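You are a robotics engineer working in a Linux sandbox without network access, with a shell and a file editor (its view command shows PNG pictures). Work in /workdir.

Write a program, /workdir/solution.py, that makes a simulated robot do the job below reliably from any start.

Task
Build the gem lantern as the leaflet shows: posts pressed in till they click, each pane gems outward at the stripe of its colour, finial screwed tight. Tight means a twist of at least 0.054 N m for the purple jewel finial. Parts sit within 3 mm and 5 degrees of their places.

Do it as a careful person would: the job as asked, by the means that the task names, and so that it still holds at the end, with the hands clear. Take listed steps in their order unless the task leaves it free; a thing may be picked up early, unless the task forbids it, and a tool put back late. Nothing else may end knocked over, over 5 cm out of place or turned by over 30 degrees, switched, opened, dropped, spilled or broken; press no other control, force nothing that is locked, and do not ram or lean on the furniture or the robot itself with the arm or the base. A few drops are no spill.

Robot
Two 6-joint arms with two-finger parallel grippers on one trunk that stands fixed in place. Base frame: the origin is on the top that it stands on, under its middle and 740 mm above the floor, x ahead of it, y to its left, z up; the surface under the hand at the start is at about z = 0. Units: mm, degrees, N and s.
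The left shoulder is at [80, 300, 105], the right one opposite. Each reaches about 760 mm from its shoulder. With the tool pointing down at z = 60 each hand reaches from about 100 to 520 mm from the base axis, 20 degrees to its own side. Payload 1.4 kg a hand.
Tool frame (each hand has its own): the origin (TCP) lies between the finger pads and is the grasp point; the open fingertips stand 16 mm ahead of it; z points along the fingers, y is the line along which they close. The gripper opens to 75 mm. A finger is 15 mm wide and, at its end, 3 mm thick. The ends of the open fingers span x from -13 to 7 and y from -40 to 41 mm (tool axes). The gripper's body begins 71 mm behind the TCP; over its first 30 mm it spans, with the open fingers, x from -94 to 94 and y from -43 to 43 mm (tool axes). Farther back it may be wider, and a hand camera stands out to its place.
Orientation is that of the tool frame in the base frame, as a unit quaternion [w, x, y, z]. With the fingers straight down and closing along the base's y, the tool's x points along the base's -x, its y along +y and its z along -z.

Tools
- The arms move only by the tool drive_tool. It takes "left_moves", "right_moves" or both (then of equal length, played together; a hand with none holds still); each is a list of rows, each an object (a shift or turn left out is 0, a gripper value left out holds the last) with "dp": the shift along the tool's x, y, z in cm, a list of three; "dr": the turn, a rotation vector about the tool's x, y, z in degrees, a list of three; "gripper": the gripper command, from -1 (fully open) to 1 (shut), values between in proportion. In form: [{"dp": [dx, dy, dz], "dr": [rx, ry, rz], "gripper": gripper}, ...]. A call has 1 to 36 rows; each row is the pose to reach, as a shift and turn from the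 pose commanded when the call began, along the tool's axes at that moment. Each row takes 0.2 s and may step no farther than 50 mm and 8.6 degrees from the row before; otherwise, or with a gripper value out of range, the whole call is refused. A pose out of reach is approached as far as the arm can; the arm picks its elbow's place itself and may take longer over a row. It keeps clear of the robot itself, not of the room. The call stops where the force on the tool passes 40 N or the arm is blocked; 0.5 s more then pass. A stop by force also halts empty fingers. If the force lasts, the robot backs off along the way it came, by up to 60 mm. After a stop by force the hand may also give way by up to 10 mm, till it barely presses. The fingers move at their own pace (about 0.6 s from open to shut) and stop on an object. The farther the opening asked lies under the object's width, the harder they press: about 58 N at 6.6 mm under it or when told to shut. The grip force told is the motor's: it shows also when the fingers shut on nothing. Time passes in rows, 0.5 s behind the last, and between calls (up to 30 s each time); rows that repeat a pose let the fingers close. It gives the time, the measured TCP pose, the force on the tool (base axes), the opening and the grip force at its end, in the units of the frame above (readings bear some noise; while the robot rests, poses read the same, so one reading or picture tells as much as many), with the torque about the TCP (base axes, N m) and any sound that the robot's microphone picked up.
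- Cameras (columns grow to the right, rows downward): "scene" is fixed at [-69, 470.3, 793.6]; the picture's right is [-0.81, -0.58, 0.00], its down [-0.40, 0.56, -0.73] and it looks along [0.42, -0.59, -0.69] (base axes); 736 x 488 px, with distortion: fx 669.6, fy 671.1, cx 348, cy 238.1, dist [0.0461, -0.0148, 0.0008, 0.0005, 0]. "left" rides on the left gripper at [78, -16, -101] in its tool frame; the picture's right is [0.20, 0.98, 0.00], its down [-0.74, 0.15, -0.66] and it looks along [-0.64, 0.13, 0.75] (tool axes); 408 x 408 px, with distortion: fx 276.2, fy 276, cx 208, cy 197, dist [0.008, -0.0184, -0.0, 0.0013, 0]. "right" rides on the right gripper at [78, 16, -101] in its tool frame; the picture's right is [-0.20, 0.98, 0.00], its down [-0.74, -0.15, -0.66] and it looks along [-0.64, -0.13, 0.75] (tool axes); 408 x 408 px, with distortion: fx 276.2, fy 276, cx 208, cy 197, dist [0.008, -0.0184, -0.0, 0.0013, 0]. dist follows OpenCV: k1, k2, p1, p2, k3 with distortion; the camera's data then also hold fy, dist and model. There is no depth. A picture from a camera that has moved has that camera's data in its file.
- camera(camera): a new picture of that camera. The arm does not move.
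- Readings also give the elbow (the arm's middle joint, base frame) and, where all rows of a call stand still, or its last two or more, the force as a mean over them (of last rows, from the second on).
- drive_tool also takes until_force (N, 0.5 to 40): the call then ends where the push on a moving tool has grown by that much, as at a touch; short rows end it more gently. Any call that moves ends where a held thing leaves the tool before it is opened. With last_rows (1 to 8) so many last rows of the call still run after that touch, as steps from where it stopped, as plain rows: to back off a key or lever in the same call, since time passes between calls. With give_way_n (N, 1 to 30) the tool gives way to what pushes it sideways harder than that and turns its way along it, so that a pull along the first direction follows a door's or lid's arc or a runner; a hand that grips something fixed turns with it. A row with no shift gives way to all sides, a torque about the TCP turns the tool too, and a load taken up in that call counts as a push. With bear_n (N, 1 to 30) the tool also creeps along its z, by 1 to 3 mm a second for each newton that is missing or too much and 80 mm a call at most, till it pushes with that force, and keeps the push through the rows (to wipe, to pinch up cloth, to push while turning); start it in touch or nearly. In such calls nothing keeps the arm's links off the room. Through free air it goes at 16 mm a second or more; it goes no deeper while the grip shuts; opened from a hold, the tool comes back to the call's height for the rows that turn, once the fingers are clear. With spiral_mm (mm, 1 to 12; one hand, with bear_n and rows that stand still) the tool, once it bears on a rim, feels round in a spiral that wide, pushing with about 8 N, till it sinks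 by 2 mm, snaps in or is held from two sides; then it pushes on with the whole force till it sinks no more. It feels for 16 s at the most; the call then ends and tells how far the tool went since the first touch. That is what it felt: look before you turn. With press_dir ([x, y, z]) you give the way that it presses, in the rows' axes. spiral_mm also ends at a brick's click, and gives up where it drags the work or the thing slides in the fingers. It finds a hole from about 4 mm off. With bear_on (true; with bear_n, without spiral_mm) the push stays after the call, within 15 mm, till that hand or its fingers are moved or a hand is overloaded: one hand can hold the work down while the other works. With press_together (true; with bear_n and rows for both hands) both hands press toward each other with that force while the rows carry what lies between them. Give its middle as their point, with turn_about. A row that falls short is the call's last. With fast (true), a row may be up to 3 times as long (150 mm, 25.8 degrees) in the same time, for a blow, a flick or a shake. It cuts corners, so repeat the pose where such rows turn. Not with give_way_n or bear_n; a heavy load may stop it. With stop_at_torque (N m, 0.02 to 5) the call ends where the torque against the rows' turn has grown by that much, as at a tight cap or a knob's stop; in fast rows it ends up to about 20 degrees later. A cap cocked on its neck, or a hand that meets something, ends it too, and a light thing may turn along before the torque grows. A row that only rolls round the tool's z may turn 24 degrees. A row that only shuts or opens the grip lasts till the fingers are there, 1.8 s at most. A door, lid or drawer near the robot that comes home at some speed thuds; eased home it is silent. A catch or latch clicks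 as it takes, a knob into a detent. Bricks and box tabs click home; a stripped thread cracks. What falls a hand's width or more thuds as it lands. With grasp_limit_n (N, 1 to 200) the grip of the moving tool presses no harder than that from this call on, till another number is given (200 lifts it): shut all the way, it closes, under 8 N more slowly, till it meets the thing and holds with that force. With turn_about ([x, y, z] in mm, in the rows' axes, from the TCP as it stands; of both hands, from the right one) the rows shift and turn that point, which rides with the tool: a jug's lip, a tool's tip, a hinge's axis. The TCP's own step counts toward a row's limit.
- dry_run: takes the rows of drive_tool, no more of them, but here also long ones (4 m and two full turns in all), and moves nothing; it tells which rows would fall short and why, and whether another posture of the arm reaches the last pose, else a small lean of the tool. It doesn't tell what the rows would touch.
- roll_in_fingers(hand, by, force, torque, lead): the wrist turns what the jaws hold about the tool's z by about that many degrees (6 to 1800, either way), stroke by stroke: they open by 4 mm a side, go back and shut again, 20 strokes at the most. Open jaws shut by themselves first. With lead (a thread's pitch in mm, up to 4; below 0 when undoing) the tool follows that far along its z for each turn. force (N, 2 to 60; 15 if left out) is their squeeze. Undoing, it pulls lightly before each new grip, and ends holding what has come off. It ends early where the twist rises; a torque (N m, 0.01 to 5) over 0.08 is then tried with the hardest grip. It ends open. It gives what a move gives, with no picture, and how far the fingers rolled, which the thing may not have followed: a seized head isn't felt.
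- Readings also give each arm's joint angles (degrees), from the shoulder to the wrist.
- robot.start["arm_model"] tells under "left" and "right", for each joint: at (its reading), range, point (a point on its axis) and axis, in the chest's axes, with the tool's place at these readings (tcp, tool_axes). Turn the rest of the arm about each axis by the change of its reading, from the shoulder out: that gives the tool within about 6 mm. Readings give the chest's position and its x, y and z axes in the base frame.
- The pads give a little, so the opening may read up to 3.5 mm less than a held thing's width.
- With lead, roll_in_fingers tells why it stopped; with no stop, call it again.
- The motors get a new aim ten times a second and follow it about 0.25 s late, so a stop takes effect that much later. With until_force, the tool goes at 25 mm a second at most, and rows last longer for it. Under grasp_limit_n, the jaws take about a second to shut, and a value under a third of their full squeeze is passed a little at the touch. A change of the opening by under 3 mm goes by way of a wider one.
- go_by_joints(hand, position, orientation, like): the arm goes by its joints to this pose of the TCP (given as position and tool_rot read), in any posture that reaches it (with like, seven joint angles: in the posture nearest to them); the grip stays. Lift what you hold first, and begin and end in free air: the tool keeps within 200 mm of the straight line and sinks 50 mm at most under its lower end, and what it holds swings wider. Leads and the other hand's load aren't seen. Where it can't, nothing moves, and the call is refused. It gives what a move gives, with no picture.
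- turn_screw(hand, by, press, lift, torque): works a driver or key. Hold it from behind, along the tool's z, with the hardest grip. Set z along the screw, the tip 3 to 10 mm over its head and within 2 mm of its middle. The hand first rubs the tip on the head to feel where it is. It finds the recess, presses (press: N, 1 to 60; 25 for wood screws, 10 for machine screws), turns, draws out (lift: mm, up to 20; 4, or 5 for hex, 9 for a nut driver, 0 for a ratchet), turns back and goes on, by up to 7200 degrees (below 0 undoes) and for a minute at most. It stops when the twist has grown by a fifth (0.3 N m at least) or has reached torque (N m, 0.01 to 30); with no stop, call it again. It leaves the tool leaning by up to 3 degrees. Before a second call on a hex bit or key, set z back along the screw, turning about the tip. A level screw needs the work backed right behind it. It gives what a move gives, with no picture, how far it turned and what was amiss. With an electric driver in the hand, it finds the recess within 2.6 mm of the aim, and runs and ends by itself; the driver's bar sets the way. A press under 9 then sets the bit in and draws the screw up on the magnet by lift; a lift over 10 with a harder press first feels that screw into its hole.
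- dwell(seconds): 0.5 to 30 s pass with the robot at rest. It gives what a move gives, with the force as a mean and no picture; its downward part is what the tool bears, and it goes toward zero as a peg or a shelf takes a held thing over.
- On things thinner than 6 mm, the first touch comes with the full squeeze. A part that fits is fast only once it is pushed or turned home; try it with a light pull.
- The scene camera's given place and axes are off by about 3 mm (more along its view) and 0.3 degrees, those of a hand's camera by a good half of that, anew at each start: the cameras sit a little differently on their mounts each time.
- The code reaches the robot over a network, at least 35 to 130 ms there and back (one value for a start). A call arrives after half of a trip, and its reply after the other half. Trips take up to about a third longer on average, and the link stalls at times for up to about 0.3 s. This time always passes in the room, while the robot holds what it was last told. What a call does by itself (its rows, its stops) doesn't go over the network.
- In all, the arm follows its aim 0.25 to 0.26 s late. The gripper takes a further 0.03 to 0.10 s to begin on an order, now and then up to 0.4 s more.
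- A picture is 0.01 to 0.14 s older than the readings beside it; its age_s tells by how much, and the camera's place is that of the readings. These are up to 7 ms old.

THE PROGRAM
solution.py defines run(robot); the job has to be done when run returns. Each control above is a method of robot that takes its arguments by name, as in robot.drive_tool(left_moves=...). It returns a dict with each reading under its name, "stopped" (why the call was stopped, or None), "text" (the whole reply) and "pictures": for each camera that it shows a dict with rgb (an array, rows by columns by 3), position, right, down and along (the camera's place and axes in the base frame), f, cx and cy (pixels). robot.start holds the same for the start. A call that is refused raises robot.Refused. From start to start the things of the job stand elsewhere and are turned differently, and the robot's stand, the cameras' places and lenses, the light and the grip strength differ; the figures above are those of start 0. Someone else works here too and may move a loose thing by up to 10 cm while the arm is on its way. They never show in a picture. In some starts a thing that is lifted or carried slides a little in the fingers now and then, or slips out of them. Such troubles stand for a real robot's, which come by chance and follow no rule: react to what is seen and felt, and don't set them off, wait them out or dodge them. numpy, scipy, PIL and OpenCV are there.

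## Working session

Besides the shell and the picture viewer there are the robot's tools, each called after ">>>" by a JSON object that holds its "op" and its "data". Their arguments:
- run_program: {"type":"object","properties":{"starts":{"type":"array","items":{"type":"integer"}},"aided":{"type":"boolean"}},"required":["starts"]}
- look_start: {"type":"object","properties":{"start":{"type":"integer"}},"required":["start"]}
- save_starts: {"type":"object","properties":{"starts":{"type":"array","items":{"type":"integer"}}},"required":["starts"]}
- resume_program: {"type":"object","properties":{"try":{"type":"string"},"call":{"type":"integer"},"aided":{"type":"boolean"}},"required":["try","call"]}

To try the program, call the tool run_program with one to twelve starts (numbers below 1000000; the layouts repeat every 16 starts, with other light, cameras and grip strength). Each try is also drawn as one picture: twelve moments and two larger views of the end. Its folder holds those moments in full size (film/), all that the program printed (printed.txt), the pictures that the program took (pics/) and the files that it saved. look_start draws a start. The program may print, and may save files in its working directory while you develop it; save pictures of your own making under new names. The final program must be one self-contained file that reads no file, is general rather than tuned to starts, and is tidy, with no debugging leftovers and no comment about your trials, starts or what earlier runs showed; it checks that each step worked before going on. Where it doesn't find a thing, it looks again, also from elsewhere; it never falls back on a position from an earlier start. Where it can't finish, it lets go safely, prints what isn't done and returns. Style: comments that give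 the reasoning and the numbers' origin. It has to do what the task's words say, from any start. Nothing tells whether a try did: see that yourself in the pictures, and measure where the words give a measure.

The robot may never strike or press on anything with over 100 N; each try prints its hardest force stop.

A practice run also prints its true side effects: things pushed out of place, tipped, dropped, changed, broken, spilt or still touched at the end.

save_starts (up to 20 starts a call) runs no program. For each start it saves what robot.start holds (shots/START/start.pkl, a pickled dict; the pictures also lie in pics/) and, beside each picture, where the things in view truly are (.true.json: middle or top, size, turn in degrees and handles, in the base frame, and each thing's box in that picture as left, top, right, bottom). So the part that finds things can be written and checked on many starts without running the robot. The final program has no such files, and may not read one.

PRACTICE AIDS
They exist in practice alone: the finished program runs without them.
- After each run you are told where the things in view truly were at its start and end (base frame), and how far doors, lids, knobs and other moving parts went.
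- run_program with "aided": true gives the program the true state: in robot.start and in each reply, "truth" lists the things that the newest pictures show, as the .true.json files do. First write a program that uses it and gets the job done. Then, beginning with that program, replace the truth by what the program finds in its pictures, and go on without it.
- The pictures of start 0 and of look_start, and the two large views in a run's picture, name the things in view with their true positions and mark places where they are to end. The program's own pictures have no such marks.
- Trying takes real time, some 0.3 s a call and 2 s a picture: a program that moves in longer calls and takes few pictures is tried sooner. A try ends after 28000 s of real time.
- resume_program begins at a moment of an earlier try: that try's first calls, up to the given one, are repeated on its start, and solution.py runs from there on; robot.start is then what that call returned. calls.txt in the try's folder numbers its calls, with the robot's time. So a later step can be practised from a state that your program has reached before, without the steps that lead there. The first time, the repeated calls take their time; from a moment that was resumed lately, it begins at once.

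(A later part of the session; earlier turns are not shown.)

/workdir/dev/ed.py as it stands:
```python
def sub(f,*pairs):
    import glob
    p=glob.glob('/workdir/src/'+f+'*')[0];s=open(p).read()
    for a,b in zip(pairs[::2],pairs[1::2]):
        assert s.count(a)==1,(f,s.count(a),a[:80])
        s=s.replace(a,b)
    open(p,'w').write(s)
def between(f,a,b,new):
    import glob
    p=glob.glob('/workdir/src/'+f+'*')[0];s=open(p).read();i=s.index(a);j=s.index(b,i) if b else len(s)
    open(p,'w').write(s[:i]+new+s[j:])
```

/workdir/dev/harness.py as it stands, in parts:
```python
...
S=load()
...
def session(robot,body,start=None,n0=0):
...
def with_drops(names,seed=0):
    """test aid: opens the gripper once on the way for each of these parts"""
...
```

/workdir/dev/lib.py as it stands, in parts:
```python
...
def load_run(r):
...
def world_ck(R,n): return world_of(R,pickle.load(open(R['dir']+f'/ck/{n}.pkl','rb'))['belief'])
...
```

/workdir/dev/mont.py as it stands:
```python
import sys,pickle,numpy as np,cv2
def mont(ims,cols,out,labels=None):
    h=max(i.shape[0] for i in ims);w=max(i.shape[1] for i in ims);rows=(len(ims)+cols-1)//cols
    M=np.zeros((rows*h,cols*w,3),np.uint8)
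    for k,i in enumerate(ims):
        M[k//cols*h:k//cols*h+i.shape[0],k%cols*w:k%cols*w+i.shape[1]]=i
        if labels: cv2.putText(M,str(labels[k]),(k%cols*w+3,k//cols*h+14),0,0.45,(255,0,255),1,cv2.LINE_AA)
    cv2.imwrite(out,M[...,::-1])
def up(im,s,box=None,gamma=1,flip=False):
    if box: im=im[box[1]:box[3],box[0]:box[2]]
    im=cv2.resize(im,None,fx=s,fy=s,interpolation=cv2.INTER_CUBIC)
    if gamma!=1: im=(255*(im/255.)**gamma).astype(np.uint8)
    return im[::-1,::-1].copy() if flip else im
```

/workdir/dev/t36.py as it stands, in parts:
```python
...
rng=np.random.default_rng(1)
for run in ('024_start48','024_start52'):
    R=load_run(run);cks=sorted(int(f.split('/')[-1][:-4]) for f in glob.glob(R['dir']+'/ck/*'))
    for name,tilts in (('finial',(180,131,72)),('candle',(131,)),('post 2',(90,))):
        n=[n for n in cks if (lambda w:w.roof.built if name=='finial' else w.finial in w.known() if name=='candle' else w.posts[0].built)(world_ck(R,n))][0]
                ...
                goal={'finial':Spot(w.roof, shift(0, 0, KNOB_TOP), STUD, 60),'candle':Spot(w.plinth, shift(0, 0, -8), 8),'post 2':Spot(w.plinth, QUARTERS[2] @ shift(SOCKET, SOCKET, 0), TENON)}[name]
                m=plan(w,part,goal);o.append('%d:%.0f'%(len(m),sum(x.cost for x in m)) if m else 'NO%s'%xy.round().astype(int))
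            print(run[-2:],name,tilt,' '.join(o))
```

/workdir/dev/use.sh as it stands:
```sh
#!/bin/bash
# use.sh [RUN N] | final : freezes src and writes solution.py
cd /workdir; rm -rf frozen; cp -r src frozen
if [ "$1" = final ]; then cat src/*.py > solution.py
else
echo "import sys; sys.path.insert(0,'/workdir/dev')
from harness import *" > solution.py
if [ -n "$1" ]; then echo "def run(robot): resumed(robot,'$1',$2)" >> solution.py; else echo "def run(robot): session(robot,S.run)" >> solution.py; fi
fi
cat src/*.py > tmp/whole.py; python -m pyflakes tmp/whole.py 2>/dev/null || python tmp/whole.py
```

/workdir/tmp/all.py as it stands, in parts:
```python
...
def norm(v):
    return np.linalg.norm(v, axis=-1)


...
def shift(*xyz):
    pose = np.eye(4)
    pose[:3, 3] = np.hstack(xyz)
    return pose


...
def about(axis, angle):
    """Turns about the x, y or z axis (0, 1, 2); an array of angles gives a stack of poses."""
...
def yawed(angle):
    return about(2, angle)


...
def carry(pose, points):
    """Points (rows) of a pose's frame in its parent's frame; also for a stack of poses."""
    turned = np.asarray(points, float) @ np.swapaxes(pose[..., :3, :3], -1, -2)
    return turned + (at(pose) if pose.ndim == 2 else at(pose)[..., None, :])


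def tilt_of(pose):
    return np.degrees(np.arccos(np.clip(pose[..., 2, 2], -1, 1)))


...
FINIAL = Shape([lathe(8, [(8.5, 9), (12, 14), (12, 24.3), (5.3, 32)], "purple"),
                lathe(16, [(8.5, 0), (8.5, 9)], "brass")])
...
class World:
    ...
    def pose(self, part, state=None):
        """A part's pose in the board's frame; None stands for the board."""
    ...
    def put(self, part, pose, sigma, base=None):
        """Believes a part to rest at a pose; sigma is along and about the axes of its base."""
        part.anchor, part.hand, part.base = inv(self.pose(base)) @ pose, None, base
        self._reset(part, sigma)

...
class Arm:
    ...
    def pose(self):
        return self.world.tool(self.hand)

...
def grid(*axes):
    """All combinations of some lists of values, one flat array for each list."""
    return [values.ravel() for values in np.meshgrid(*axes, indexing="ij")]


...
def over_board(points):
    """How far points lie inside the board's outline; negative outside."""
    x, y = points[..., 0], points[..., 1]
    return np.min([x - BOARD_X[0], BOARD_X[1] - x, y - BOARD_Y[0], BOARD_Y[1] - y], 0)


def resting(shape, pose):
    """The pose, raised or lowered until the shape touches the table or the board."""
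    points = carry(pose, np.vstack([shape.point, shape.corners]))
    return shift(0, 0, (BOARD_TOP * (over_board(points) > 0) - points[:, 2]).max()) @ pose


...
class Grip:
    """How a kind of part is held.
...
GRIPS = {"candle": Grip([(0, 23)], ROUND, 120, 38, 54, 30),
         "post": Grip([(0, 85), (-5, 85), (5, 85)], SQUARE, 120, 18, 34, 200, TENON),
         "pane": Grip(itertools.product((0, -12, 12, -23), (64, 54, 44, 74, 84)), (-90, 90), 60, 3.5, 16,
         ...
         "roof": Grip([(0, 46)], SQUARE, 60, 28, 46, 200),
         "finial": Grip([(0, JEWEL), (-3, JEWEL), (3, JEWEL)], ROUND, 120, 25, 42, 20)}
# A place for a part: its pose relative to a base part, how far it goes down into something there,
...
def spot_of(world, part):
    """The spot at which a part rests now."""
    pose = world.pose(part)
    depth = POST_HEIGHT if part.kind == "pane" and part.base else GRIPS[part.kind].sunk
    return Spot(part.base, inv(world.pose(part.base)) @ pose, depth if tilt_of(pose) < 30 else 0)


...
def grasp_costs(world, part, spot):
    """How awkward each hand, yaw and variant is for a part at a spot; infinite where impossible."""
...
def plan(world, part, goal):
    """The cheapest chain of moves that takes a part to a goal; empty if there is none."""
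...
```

```bash
cd /workdir/dev && python - <<'E'
from ed import *
sub('80','''Grip([(0, JEWEL), (-3, JEWEL), (3, JEWEL)], ROUND, 120,''','''Grip([(0, JEWEL), (-3, JEWEL), (3, JEWEL)], ROUND, 150,''',
'''Grip([(0, 85), (-5, 85), (5, 85)], SQUARE,''','''Grip(itertools.product((0, -5, 5), (85, 55, 25)), SQUARE,''')
s=open('t36.py').read()
s=s.replace("(('finial',(180,131,72)),('candle',(131,)),","(('finial',(180,)),").replace("'NO%s'%xy.round().astype(int)","'NO%s y%.0f h%d'%(xy.round().astype(int),np.degrees(np.arctan2(P[1,2],P[0,2])),np.isfinite(grasp_costs(w,part,spot_of(w,part))).sum())").replace('(16 if','(24 if')
open('t36.py','w').write(s)
E
python t36.py | sed -E 's/ +/ /g'
```

```text
48 finial 180 NO[ 50 -246] y152 h64 NO[ 27 -220] y-162 h67 NO[-125 -127] y-166 h46 NO[ -67 -117] y109 h46 NO[ -44 -294] y145 h81 NO[ -91 -259] y-90 h96
48 post 2 90 1:4 1:3 1:3 1:3 NO[ 11 201] y101 h16 1:4 1:3 1:4 1:3 1:3 1:4 1:4 1:3 1:4 1:3 NO[-60 81] y6 h18 NO[-80 182] y90 h0 NO[-133 -33] y-117 h10 1:3 1:4 NO[-115 30] y34 h82 NO[ -3 118] y12 h59 1:3 1:3
52 finial 180 NO[ -10 -164] y12 h99 NO[ 23 -118] y-30 h38 NO[ -3 -143] y59 h90 NO[-125 -312] y-13 h91 NO[ 13 -312] y60 h91 NO[ -77 -181] y-159 h135
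52 post 2 90 1:3 1:4 1:3 1:3 1:4 1:5 1:3 NO[ 53 208] y80 h4 NO[-105 230] y57 h0 NO[-106 159] y142 h2 1:3 1:4 1:3 1:3 1:3 1:4 1:3 1:3 1:3 1:3 1:3 1:4 1:3 1:3
```

```bash
cd /workdir/dev && python - <<'E'
from ed import *
between('80','''    things = [(STAND, world.stand)]''','def plan(','''    things = [(STAND, world.stand)] + [(other.shape, world.pose(other)) for other in others]
    taken = np.vstack([BOARD.point[BOARD.solid > 0]] + [carry(pose, shape.point) for shape, pose in things])
    places = np.stack(grid(np.arange(-200, 130, 20), np.arange(-360, 361, 20), [0]), 1)
    size = {"roof": 90, "post": 56}.get(part.kind, 35)
    room = np.array([norm((taken - place)[:, :2]).min() for place in places]) - size
    room[(np.abs(over_board(places)) < size) | (norm(places - at(world.pose(world.plinth))) < 100)] = -999
    attitudes = [] if part.kind == "post" else [np.eye(4)]
    # So close to the table a hand can tip a part by about 70 degrees; let go at 120, it lies down.
    tilt = tilt_of(world.pose(part))
    if tilt > 45:
        attitudes += [yawed(yaw) @ about(1, 120.0 if tilt > 150 else 90.0) @ shift(-part.shape.bulk)
                      for yaw in range(0, 360, 60)]
    spots = []
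    for y in (0, -200, 200):  # about 330 mm ahead of the robot, a hand can take most attitudes
        merit = np.minimum(room, 60) - norm(places - carry(world.stand, [330, y, 0])) / 5 - 999 * (room < 8)
        best = merit.argmax()
        spots += [Spot(None, resting(part.shape, shift(places[best]) @ attitude))
                  for attitude in attitudes if room[best] >= 8]
        room[norm(places - places[best]) < 60] = -999
    return spots


''')
E
python t36.py | sed -E 's/ +/ /g'
```

```text
48 finial 180 NO[ 50 -246] y152 h64 NO[ 27 -220] y-162 h67 NO[-125 -127] y-166 h46 NO[ -67 -117] y109 h46 NO[ -44 -294] y145 h81 NO[ -91 -259] y-90 h96
48 post 2 90 1:4 1:3 1:3 1:3 2:5 1:4 1:3 1:4 1:3 1:3 1:4 1:4 1:3 1:4 1:3 2:6 NO[-80 182] y90 h0 2:6 1:3 1:4 2:5 2:5 1:3 1:3
52 finial 180 NO[ -10 -164] y12 h99 NO[ 23 -118] y-30 h38 NO[ -3 -143] y59 h90 NO[-125 -312] y-13 h91 NO[ 13 -312] y60 h91 NO[ -77 -181] y-159 h135
52 post 2 90 1:3 1:4 1:3 1:3 1:4 1:5 1:3 2:6 NO[-105 230] y57 h0 2:5 1:3 1:4 1:3 1:3 1:3 1:4 1:3 1:3 1:3 1:3 1:3 1:4 1:3 1:3
```

```bash
cd /workdir/dev && cat > t37.py <<'E'
from lib import *
R=load_run('024_start48');cks=sorted(int(f.split('/')[-1][:-4]) for f in glob.glob(R['dir']+'/ck/*'))
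n=[n for n in cks if world_ck(R,n).roof.built][0];w=world_ck(R,n);part=w.finial
for tilt in (180,150,131,120,90,0):
    ok=set()
    for yaw in (0,90,180,270):
        w.put(part,resting(FINIAL,shift(20,-250,0)@yawed(yaw)@about(1,float(tilt))@shift(-FINIAL.bulk)),[1]*6)
        c=np.isfinite(grasp_costs(w,part,spot_of(w,part))).any((0,1)).reshape(3,-1)
        ok|={(int(i),int(j*5-150)) for i,j in zip(*np.nonzero(c))}
    print(tilt,[[p for k,p in sorted(ok) if k==i and ((k,p-5) not in ok or (k,p+5) not in ok)] for i in range(3)])
E
python t37.py
```

```text
180 [[-150, 150], [-150, 150], [-150, 150]]
150 [[-150, -100, 110, 150], [-150, -130, 115, 150], [-150, -100, 130, 150]]
131 [[-150, -105, 105, 150], [95, 150], [-150, -80]]
120 [[-150, -70, 80, 150], [-120, 85, 150], [-150, -70, 120]]
90 [[-120, -60, 60, 120], [50, 140], [-130, -40]]
0 [[-45, 55], [-45, 55], [-45, 55]]
```

```bash
cd /workdir/dev && python - <<'E'
from ed import *
sub('80','''    # So close to the table a hand can tip a part by about 70 degrees; let go at 120, it lies down.
    tilt = tilt_of(world.pose(part))
    if tilt > 45:
        attitudes += [yawed(yaw) @ about(1, 120.0 if tilt > 150 else 90.0) @ shift(-part.shape.bulk)
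                      for yaw in range(0, 360, 60)]
''','''    # So close to the table a hand can tip a part by only 60 degrees; let go at 120, it lies down.
    tilt = tilt_of(world.pose(part))
    attitudes += [yawed(yaw) @ about(1, lying) @ shift(-part.shape.bulk)
                  for lying in [90] * bool(tilt > 45) + [120] * bool(tilt > 150) for yaw in range(0, 360, 60)]
''')
s=open('t36.py').read().replace(",('post 2',(90,))",",").replace('else 6','else 3');open('t36b.py','w').write(s)
E
time python t36b.py; ./use.sh; cat > ../solution.py <<'E'
import sys; sys.path.insert(0,'/workdir/dev')
from harness import *
def run(robot):
    with_drops(['candle','post 1','post 2','post 4','roof','finial']);session(robot,S.run)
E
```

```text
48 finial 180 3:7 3:7 3:7
52 finial 180 3:7 3:7 3:7
real	0m42.059s
user	0m41.314s
sys	0m0.478s
```

>>> {"op": "run_program", "data": {"starts": [80,84,86,85,93,87], "aided": true}}

```text
start 80: the program ran to its end; ended at 865 s after 484 calls; force stops 0; side effects: none; picture: runs/026_start80/film.png
truly, at the start (base frame, mm): battery candle middle [415.0, -174.0, 38.0], turned 106.0 degrees; blue gem pane middle [403.0, 105.0, 58.0], turned -90.0 degrees; yellow gem pane middle [403.0, -15.0, 58.0], turned -90.0 degrees; green gem pane middle [403.0, -395.0, 58.0], turned -90.0 degrees; red gem pane middle [403.0, -515.0, 58.0], turned -90.0 degrees; black lantern roof middle [219.0, -448.0, 40.0], turned -41.0 degrees; grooved corner post middle [260.0, 110.0, 70.0], turned -90.0 degrees; grooved corner post middle [260.0, 60.0, 70.0], turned -90.0 degrees; grooved corner post middle [260.0, 10.0, 70.0], turned -90.0 degrees; grooved corner post middle [260.0, -40.0, 70.0], turned -90.0 degrees; purple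 jewel finial middle [236.0, -593.0, 25.0], turned 171.0 degrees; white washing basket middle [415.0, 340.0, 30.0], turned -90.0 degrees; pink t-shirt middle [314.0, 335.0, 36.0], its own corners (two of the hem, then the upper outer ends) [[307.0, 399.0, 5.0], [294.0, 367.0, 6.0], [333.0, 257.0, 5.0], [282.0, 413.0, 6.0]], the middle of its top edge [346.0, 394.0, 37.0], 20% lying open; black lantern plinth middle [310.0, -205.0, 21.0], turned -90.0 degrees; lantern project board middle [345.0, -205.0, 16.0], turned -90.0 degrees; yellow t-shirt middle [558.0, 335.0, 36.0], its own corners (two of the hem, then the upper outer ends) [[551.0, 399.0, 5.0], [538.0, 367.0, 6.0], [577.0, 257.0, 5.0], [526.0, 413.0, 6.0]], the middle of its top edge [590.0, 394.0, 37.0], 20% lying open
truly, at the end (base frame, mm): battery candle middle [311.0, -205.0, 54.0], turned -55.0 degrees; blue gem pane middle [403.0, 105.0, 58.0], turned -90.0 degrees; yellow gem pane middle [403.0, -15.0, 58.0], turned -90.0 degrees; green gem pane middle [403.0, -395.0, 58.0], turned -90.0 degrees; red gem pane middle [403.0, -515.0, 58.0], turned -90.0 degrees; black lantern roof middle [219.0, -448.0, 40.0], turned -41.0 degrees; grooved corner post middle [207.0, -103.0, 17.0], turned 0.0 degrees; grooved corner post middle [355.0, -160.0, 77.0], turned 0.0 degrees; grooved corner post middle [265.0, -250.0, 77.0], turned -179.0 degrees; grooved corner post middle [355.0, -250.0, 77.0], turned -179.0 degrees; pink t-shirt middle [314.0, 335.0, 36.0], its own corners (two of the hem, then the upper outer ends) [[307.0, 399.0, 5.0], [294.0, 367.0, 6.0], [333.0, 257.0, 5.0], [282.0, 413.0, 6.0]], the middle of its top edge [346.0, 394.0, 37.0], 20% lying open; black lantern plinth middle [310.0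, -205.0, 21.0], turned -90.0 degrees; white washing basket middle [415.0, 340.0, 30.0], turned -90.0 degrees; lantern project board middle [345.0, -205.0, 16.0], turned -90.0 degrees; yellow t-shirt middle [558.0, 335.0, 36.0], its own corners (two of the hem, then the upper outer ends) [[551.0, 399.0, 5.0], [538.0, 367.0, 6.0], [577.0, 257.0, 5.0], [526.0, 413.0, 6.0]], the middle of its top edge [590.0, 394.0, 37.0], 20% lying open
67 Lost the candle; looking for it
116 Lost the post 1; looking for it
159 Lost the post 2; looking for it
254 Lost the post 4; looking for it
279 Lost the post 4; looking for it
296 Lost the post 4; looking for it
313 Lost the post 4; looking for it
330 Lost the post 4; looking for it
347 Lost the post 4; looking for it
364 Lost the post 4; looking for it
381 Lost the post 4; looking for it
398 Lost the post 4; looking for it
415 Lost the post 4; looking for it
432 Lost the post 4; looking for it
449 Lost the post 4; looking for it
466 Lost the post 4; looking for it
483 Lost the post 4; looking for it
483 Gave up: the post 4 doesn't stay in its place
484 Not done: post 4, blue pane, yellow pane, red pane, green pane, roof, finial
calls 484 real 669 cpu 94

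start 84: the program ran to its end; ended at 2641 s after 989 calls; force stops 0; side effects: none; picture: runs/026_start84/film.png
truly, at the start (base frame, mm): battery candle middle [334.0, -20.0, 38.0], turned -102.0 degrees; blue gem pane middle [403.0, 405.0, 58.0], turned -90.0 degrees; yellow gem pane middle [403.0, 285.0, 58.0], turned -90.0 degrees; green gem pane middle [403.0, -95.0, 58.0], turned -90.0 degrees; red gem pane middle [403.0, -215.0, 58.0], turned -90.0 degrees; black lantern roof middle [285.0, -150.0, 40.0], turned -90.0 degrees; grooved corner post middle [260.0, 410.0, 70.0], turned -90.0 degrees; grooved corner post middle [260.0, 360.0, 70.0], turned -90.0 degrees; grooved corner post middle [260.0, 310.0, 70.0], turned -90.0 degrees; grooved corner post middle [260.0, 260.0, 70.0], turned -90.0 degrees; black lantern plinth middle [310.0, 95.0, 21.0], turned -90.0 degrees; lantern project board middle [345.0, 95.0, 16.0], turned -90.0 degrees; gem lantern leaflet middle [633.0, 200.0, 133.0], turned -97.0 degrees; pink t-shirt middle [314.0, 635.0, 36.0], its own corners (two of the hem, then the upper outer ends) [[307.0, 699.0, 5.0], [294.0, 667.0, 6.0], [333.0, 557.0, 5.0], [282.0, 713.0, 6.0]], the middle of its top edge [346.0, 694.0, 37.0], 20% lying open; white washing basket middle [415.0, 640.0, 30.0], turned -90.0 degrees; yellow t-shirt middle [558.0, 635.0, 36.0], its own corners (two of the hem, then the upper outer ends) [[551.0, 699.0, 5.0], [538.0, 667.0, 6.0], [577.0, 557.0, 5.0], [526.0, 713.0, 6.0]], the middle of its top edge [590.0, 694.0, 37.0], 20% lying open
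truly, at the end (base frame, mm): green gem pane middle [310.0, 48.0, 82.0], turned 1.0 degrees; red gem pane middle [264.0, 95.0, 82.0], turned -90.0 degrees; black lantern roof middle [310.0, 95.0, 156.0], turned 90.0 degrees; grooved corner post middle [265.0, 139.0, 77.0], turned -89.0 degrees; grooved corner post middle [266.0, 49.0, 77.0], turned -180.0 degrees; grooved corner post middle [356.0, 50.0, 77.0], turned -89.0 degrees; purple jewel finial middle [310.0, 95.0, 195.0], turned -142.0 degrees; pink t-shirt middle [314.0, 635.0, 36.0], its own corners (two of the hem, then the upper outer ends) [[307.0, 699.0, 5.0], [294.0, 667.0, 6.0], [333.0, 557.0, 5.0], [282.0, 713.0, 6.0]], the middle of its top edge [346.0, 694.0, 37.0], 20% lying open; black lantern plinth middle [310.0, 95.0, 21.0], turned -89.0 degrees; lantern project board middle [345.0, 95.0, 16.0], turned -90.0 degrees; white washing basket middle [415.0, 640.0, 30.0], turned -90.0 degrees
84 Lost the candle; looking for it
129 Lost the post 1; looking for it
184 Lost the post 2; looking for it
274 Lost the post 4; looking for it
385 The post 4 is nowhere to be seen
502 The post 4 is nowhere to be seen
633 The post 4 is nowhere to be seen
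800 Lost the roof; looking for it
851 Lost the finial; looking for it
988 The finial bears a twist of 0.18 N m
989 Done: the lantern is built
calls 989 real 2639 cpu 646

start 86: the program ran to its end; ended at 853 s after 437 calls; force stops 0; side effects: none; picture: runs/026_start86/film.png
truly, at the start (base frame, mm): battery candle middle [406.0, -172.0, 38.0], turned 97.0 degrees; blue gem pane middle [353.0, 455.0, 58.0], turned -90.0 degrees; yellow gem pane middle [353.0, 335.0, 58.0], turned -90.0 degrees; green gem pane middle [353.0, -45.0, 58.0], turned -90.0 degrees; red gem pane middle [353.0, -165.0, 58.0], turned -90.0 degrees; black lantern roof middle [243.0, -51.0, 40.0], turned -107.0 degrees; grooved corner post middle [210.0, 460.0, 70.0], turned -90.0 degrees; grooved corner post middle [210.0, 410.0, 70.0], turned -90.0 degrees; grooved corner post middle [210.0, 360.0, 70.0], turned -90.0 degrees; grooved corner post middle [210.0, 310.0, 70.0], turned -90.0 degrees; purple jewel finial middle [243.0, -247.0, 25.0], turned -46.0 degrees; pink t-shirt middle [264.0, 685.0, 36.0], its own corners (two of the hem, then the upper outer ends) [[257.0, 749.0, 5.0], [244.0, 717.0, 6.0], [283.0, 607.0, 5.0], [232.0, 763.0, 6.0]], the middle of its top edge [296.0, 744.0, 37.0], 20% lying open; white washing basket middle [365.0, 690.0, 30.0], turned -90.0 degrees; yellow t-shirt middle [508.0, 685.0, 36.0], its own corners (two of the hem, then the upper outer ends) [[501.0, 749.0, 5.0], [488.0, 717.0, 6.0], [527.0, 607.0, 5.0], [476.0, 763.0, 6.0]], the middle of its top edge [540.0, 744.0, 37.0], 20% lying open; black lantern plinth middle [260.0, 145.0, 21.0], turned -90.0 degrees; lantern project board middle [295.0, 145.0,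 16.0], turned -90.0 degrees
truly, at the end (base frame, mm): battery candle middle [259.0, 144.0, 54.0], turned 28.0 degrees; blue gem pane middle [353.0, 455.0, 58.0], turned -90.0 degrees; yellow gem pane middle [356.0, 335.0, 58.0], turned -90.0 degrees; green gem pane middle [353.0, -45.0, 58.0], turned -90.0 degrees; red gem pane middle [353.0, -165.0, 58.0], turned -90.0 degrees; black lantern roof middle [243.0, -51.0, 40.0], turned -107.0 degrees; grooved corner post middle [301.0, 325.0, 18.0], turned 131.0 degrees; grooved corner post middle [304.0, 191.0, 78.0], turned -89.0 degrees; grooved corner post middle [215.0, 99.0, 77.0], turned 88.0 degrees; grooved corner post middle [305.0, 101.0, 77.0], turned -90.0 degrees; purple jewel finial middle [243.0, -247.0, 25.0], turned -46.0 degrees; black lantern plinth middle [259.0, 145.0, 21.0], turned -89.0 degrees; lantern project board middle [295.0, 145.0, 16.0], turned -90.0 degrees; pink t-shirt middle [264.0, 685.0, 36.0], its own corners (two of the hem, then the upper outer ends) [[257.0, 749.0, 5.0], [244.0, 717.0, 6.0], [283.0, 607.0, 5.0], [232.0, 763.0, 6.0]], the middle of its top edge [296.0, 744.0, 37.0], 20% lying open
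74 Lost the candle; looking for it
145 Lost the post 1; looking for it
229 Lost the post 2; looking for it
329 Lost the post 4; looking for it
364 The left hand finds no clear way
390 The left hand finds no clear way
411 The left hand finds no clear way
436 The left hand finds no clear way
436 Gave up: the left hand finds no clear way
437 Not done: post 4, blue pane, yellow pane, red pane, green pane, roof, finial
calls 437 real 755 cpu 142

start 85: the program ran to its end; ended at 1418 s after 635 calls; force stops 0; side effects: none; picture: runs/026_start85/film.png
truly, at the start (base frame, mm): battery candle middle [300.0, -109.0, 38.0], turned 178.0 degrees; blue gem pane middle [403.0, 355.0, 58.0], turned -90.0 degrees; yellow gem pane middle [403.0, 235.0, 58.0], turned -90.0 degrees; green gem pane middle [403.0, -145.0, 58.0], turned -90.0 degrees; red gem pane middle [403.0, -265.0, 58.0], turned -90.0 degrees; black lantern roof middle [277.0, -227.0, 40.0], turned 93.0 degrees; grooved corner post middle [260.0, 360.0, 70.0], turned -90.0 degrees; grooved corner post middle [260.0, 310.0, 70.0], turned -90.0 degrees; grooved corner post middle [260.0, 260.0, 70.0], turned -90.0 degrees; grooved corner post middle [260.0, 210.0, 70.0], turned -90.0 degrees; purple jewel finial middle [314.0, -338.0, 25.0], turned -116.0 degrees; lantern project board middle [345.0, 45.0, 16.0], turned -90.0 degrees; black lantern plinth middle [310.0, 45.0, 21.0], turned -90.0 degrees; white washing basket middle [415.0, 590.0, 30.0], turned -90.0 degrees; pink t-shirt middle [314.0, 585.0, 36.0], its own corners (two of the hem, then the upper outer ends) [[307.0, 649.0, 5.0], [294.0, 617.0, 6.0], [333.0, 507.0, 5.0], [282.0, 663.0, 6.0]], the middle of its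 top edge [346.0, 644.0, 37.0], 20% lying open; gem lantern leaflet middle [614.0, 45.0, 133.0], turned -86.0 degrees
truly, at the end (base frame, mm): red gem pane middle [265.0, 45.0, 82.0], turned -90.0 degrees; black lantern roof middle [311.0, 45.0, 156.0], turned -91.0 degrees; grooved corner post middle [266.0, 90.0, 77.0], turned 180.0 degrees; grooved corner post middle [266.0, 0.0, 77.0], turned -89.0 degrees; grooved corner post middle [356.0, 0.0, 77.0], turned 179.0 degrees; purple jewel finial middle [311.0, 45.0, 195.0], turned -40.0 degrees; pink t-shirt middle [314.0, 585.0, 36.0], its own corners (two of the hem, then the upper outer ends) [[307.0, 649.0, 5.0], [294.0, 617.0, 6.0], [333.0, 507.0, 5.0], [282.0, 663.0, 6.0]], the middle of its top edge [346.0, 644.0, 37.0], 20% lying open; white washing basket middle [415.0, 590.0, 30.0], turned -90.0 degrees
70 A move was refused: row 1 steps farther than a row can; nothing moved
112 Lost the post 1; looking for it
165 Lost the post 2; looking for it
261 Lost the post 4; looking for it
456 Lost the roof; looking for it
504 Lost the finial; looking for it
633 The finial bears a twist of 0.14 N m
634 Done: the lantern is built
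calls 634 real 1436 cpu 140

start 93: the program ran to its end; ended at 1151 s after 379 calls; force stops 0; side effects: none; picture: runs/026_start93/film.png
truly, at the start (base frame, mm): battery candle middle [234.0, -187.0, 38.0], turned 142.0 degrees; blue gem pane middle [403.0, 255.0, 58.0], turned -90.0 degrees; yellow gem pane middle [403.0, 135.0, 58.0], turned -90.0 degrees; green gem pane middle [403.0, -245.0, 58.0], turned -90.0 degrees; red gem pane middle [403.0, -365.0, 58.0], turned -90.0 degrees; black lantern roof middle [239.0, -346.0, 40.0], turned 17.0 degrees; grooved corner post middle [260.0, 260.0, 70.0], turned -90.0 degrees; grooved corner post middle [260.0, 210.0, 70.0], turned -90.0 degrees; grooved corner post middle [260.0, 160.0, 70.0], turned -90.0 degrees; grooved corner post middle [260.0, 110.0, 70.0], turned -90.0 degrees; white washing basket middle [415.0, 490.0, 30.0], turned -90.0 degrees; pink t-shirt middle [314.0, 485.0, 36.0], its own corners (two of the hem, then the upper outer ends) [[307.0, 549.0, 5.0], [294.0, 517.0, 6.0], [333.0, 407.0, 5.0], [282.0, 563.0, 6.0]], the middle of its top edge [346.0, 544.0, 37.0], 20% lying open; yellow t-shirt middle [558.0, 485.0, 36.0], its own corners (two of the hem, then the upper outer ends) [[551.0, 549.0, 5.0], [538.0, 517.0, 6.0], [577.0, 407.0, 5.0], [526.0, 563.0, 6.0]], the middle of its top edge [590.0, 544.0, 37.0], 20% lying open; black lantern plinth middle [310.0, -55.0, 21.0], turned -90.0 degrees; lantern project board middle [345.0, -55.0, 16.0], turned -90.0 degrees; gem lantern leaflet middle [598.0, 8.0, 133.0], turned -91.0 degrees
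truly, at the end (base frame, mm): battery candle middle [310.0, -55.0, 54.0], turned -131.0 degrees; blue gem pane middle [403.0, 255.0, 58.0], turned -90.0 degrees; yellow gem pane middle [403.0, 135.0, 58.0], turned -90.0 degrees; green gem pane middle [403.0, -245.0, 58.0], turned -90.0 degrees; red gem pane middle [403.0, -365.0, 58.0], turned -90.0 degrees; black lantern roof middle [239.0, -346.0, 40.0], turned 17.0 degrees; grooved corner post middle [260.0, 260.0, 70.0], turned -90.0 degrees; grooved corner post middle [260.0, 210.0, 70.0], turned -90.0 degrees; grooved corner post middle [260.0, 160.0, 70.0], turned -90.0 degrees; grooved corner post middle [280.0, -46.0, 42.0], turned 13.0 degrees; purple jewel finial middle [303.0, -501.0, 16.0], turned 171.0 degrees; pink t-shirt middle [314.0, 485.0, 36.0], its own corners (two of the hem, then the upper outer ends) [[307.0, 549.0, 5.0], [294.0, 517.0, 6.0], [333.0, 407.0, 5.0], [282.0, 563.0, 6.0]], the middle of its top edge [346.0, 544.0, 37.0], 20% lying open; white washing basket middle [415.0, 490.0, 30.0], turned -90.0 degrees; black lantern plinth middle [310.0, -55.0, 21.0], turned -90.0 degrees
78 A move was refused: row 1 steps farther than a row can; nothing moved
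120 Lost the post 1; looking for it
218 The post 1 is nowhere to be seen
334 The post 1 is nowhere to be seen
376 Neither hand can take the post 1 to its place
377 Neither hand can take the post 1 to its place
377 Gave up: neither hand can take the post 1 to its place
378 Not done: post 1, post 2, post 3, post 4, blue pane, yellow pane, red pane, green pane, roof, finial
calls 378 real 1105 cpu 372

start 87: the program ran to its end; ended at 2209 s after 1042 calls; force stops 2, the hardest at 47 N; side effects: none; picture: runs/026_start87/film.png
truly, at the start (base frame, mm): battery candle middle [252.0, -677.0, 29.0], turned 60.0 degrees; blue gem pane middle [403.0, 105.0, 58.0], turned -90.0 degrees; yellow gem pane middle [403.0, -15.0, 58.0], turned -90.0 degrees; green gem pane middle [403.0, -395.0, 58.0], turned -90.0 degrees; red gem pane middle [403.0, -515.0, 58.0], turned -90.0 degrees; black lantern roof middle [196.0, -509.0, 38.0], turned -156.0 degrees; grooved corner post middle [260.0, 110.0, 70.0], turned -90.0 degrees; grooved corner post middle [260.0, 60.0, 70.0], turned -90.0 degrees; grooved corner post middle [260.0, 10.0, 70.0], turned -90.0 degrees; grooved corner post middle [260.0, -40.0, 70.0], turned -90.0 degrees; white washing basket middle [415.0, 340.0, 30.0], turned -90.0 degrees; pink t-shirt middle [314.0, 335.0, 36.0], its own corners (two of the hem, then the upper outer ends) [[307.0, 399.0, 5.0], [294.0, 367.0, 6.0], [333.0, 257.0, 5.0], [282.0, 413.0, 6.0]], the middle of its top edge [346.0, 394.0, 37.0], 20% lying open; black lantern plinth middle [310.0, -205.0, 21.0], turned -90.0 degrees; lantern project board middle [345.0, -205.0, 16.0], turned -90.0 degrees; yellow t-shirt middle [558.0, 335.0, 36.0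], its own corners (two of the hem, then the upper outer ends) [[551.0, 399.0, 5.0], [538.0, 367.0, 6.0], [577.0, 257.0, 5.0], [526.0, 413.0, 6.0]], the middle of its top edge [590.0, 394.0, 37.0], 20% lying open; gem lantern leaflet middle [658.0, -141.0, 133.0], turned -89.0 degrees
truly, at the end (base frame, mm): blue gem pane middle [361.0, -205.0, 82.0], turned 91.0 degrees; yellow gem pane middle [314.0, -160.0, 82.0], turned -179.0 degrees; red gem pane middle [269.0, -207.0, 82.0], turned -89.0 degrees; black lantern roof middle [315.0, -205.0, 156.0], turned -89.0 degrees; grooved corner post middle [269.0, -162.0, 77.0], turned -178.0 degrees; grooved corner post middle [359.0, -159.0, 77.0], turned -178.0 degrees; grooved corner post middle [271.0, -252.0, 77.0], turned 1.0 degrees; purple jewel finial middle [315.0, -205.0, 195.0], turned -152.0 degrees; pink t-shirt middle [314.0, 335.0, 36.0], its own corners (two of the hem, then the upper outer ends) [[307.0, 399.0, 5.0], [294.0, 367.0, 6.0], [333.0, 257.0, 5.0], [282.0, 413.0, 6.0]], the middle of its top edge [346.0, 394.0, 37.0], 20% lying open; white washing basket middle [415.0, 340.0, 30.0], turned -90.0 degrees; black lantern plinth middle [315.0, -205.0, 21.0], turned -88.0 degrees; lantern project board middle [346.0, -205.0, 16.0], turned -90.0 degrees; yellow t-shirt middle [558.0, 335.0, 36.0], its own corners (two of the hem, then the upper outer ends) [[551.0, 399.0, 5.0], [538.0, 367.0, 6.0], [577.0, 257.0, 5.0], [526.0, 413.0, 6.0]], the middle of its top edge [590.0, 394.0, 37.0], 20% lying open
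65 Lost the candle; looking for it
114 Lost the post 1; looking for it
159 Lost the post 2; looking for it
203 Lost the post 2; looking for it
388 Lost the post 2; looking for it
428 Lost the post 2; looking for it
465 The right hand finds no clear way
497 The left hand finds no clear way
557 Lost the post 4; looking for it
855 Lost the roof; looking for it
902 Lost the finial; looking for it
1041 The finial bears a twist of 0.18 N m
1042 Done: the lantern is built
calls 1042 real 2429 cpu 156
```

```bash
cd /workdir && ls runs | tail -12 && wc -l src/*.py && cat dev/use.sh && cat dev/lg.sh
```

```text
025_start64
025_start68
025_start69
025_start70
025_start76
025_start77
026_start80
026_start84
026_start85
026_start86
026_start87
026_start93
    13 src/00_head.py
   140 src/10_geom.py
   168 src/20_shapes.py
   181 src/30_vision.py
   282 src/40_world.py
   113 src/50_room.py
   223 src/60_arm.py
   201 src/70_find.py
   254 src/75_scout.py
   168 src/80_plan.py
   311 src/85_handle.py
   139 src/90_screw.py
   102 src/95_run.py
  2295 total
#!/bin/bash
# use.sh [RUN N] | final : freezes src and writes solution.py
cd /workdir; rm -rf frozen; cp -r src frozen
if [ "$1" = final ]; then cat src/*.py > solution.py
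else
echo "import sys; sys.path.insert(0,'/workdir/dev')
from harness import *" > solution.py
if [ -n "$1" ]; then echo "def run(robot): resumed(robot,'$1',$2)" >> solution.py; else echo "def run(robot): session(robot,S.run)" >> solution.py; fi
fi
cat src/*.py > tmp/whole.py; python -m pyflakes tmp/whole.py 2>/dev/null || python tmp/whole.py
#!/bin/bash
# lg.sh RUN from to [grep -v pattern]
awk -v a=$2 -v b=$3 '/^[0-9]+ /{n=$1} n>=a&&n<=b' /workdir/runs/$1/out.txt | grep -vE "${4:-^CK}" | sed -E 's/ dcam \[[^]]*\]//; s/ sd\[[^]]*\]//; s/ +/ /g; s/\[ /[/g' | cut -c1-${W:-190}
```

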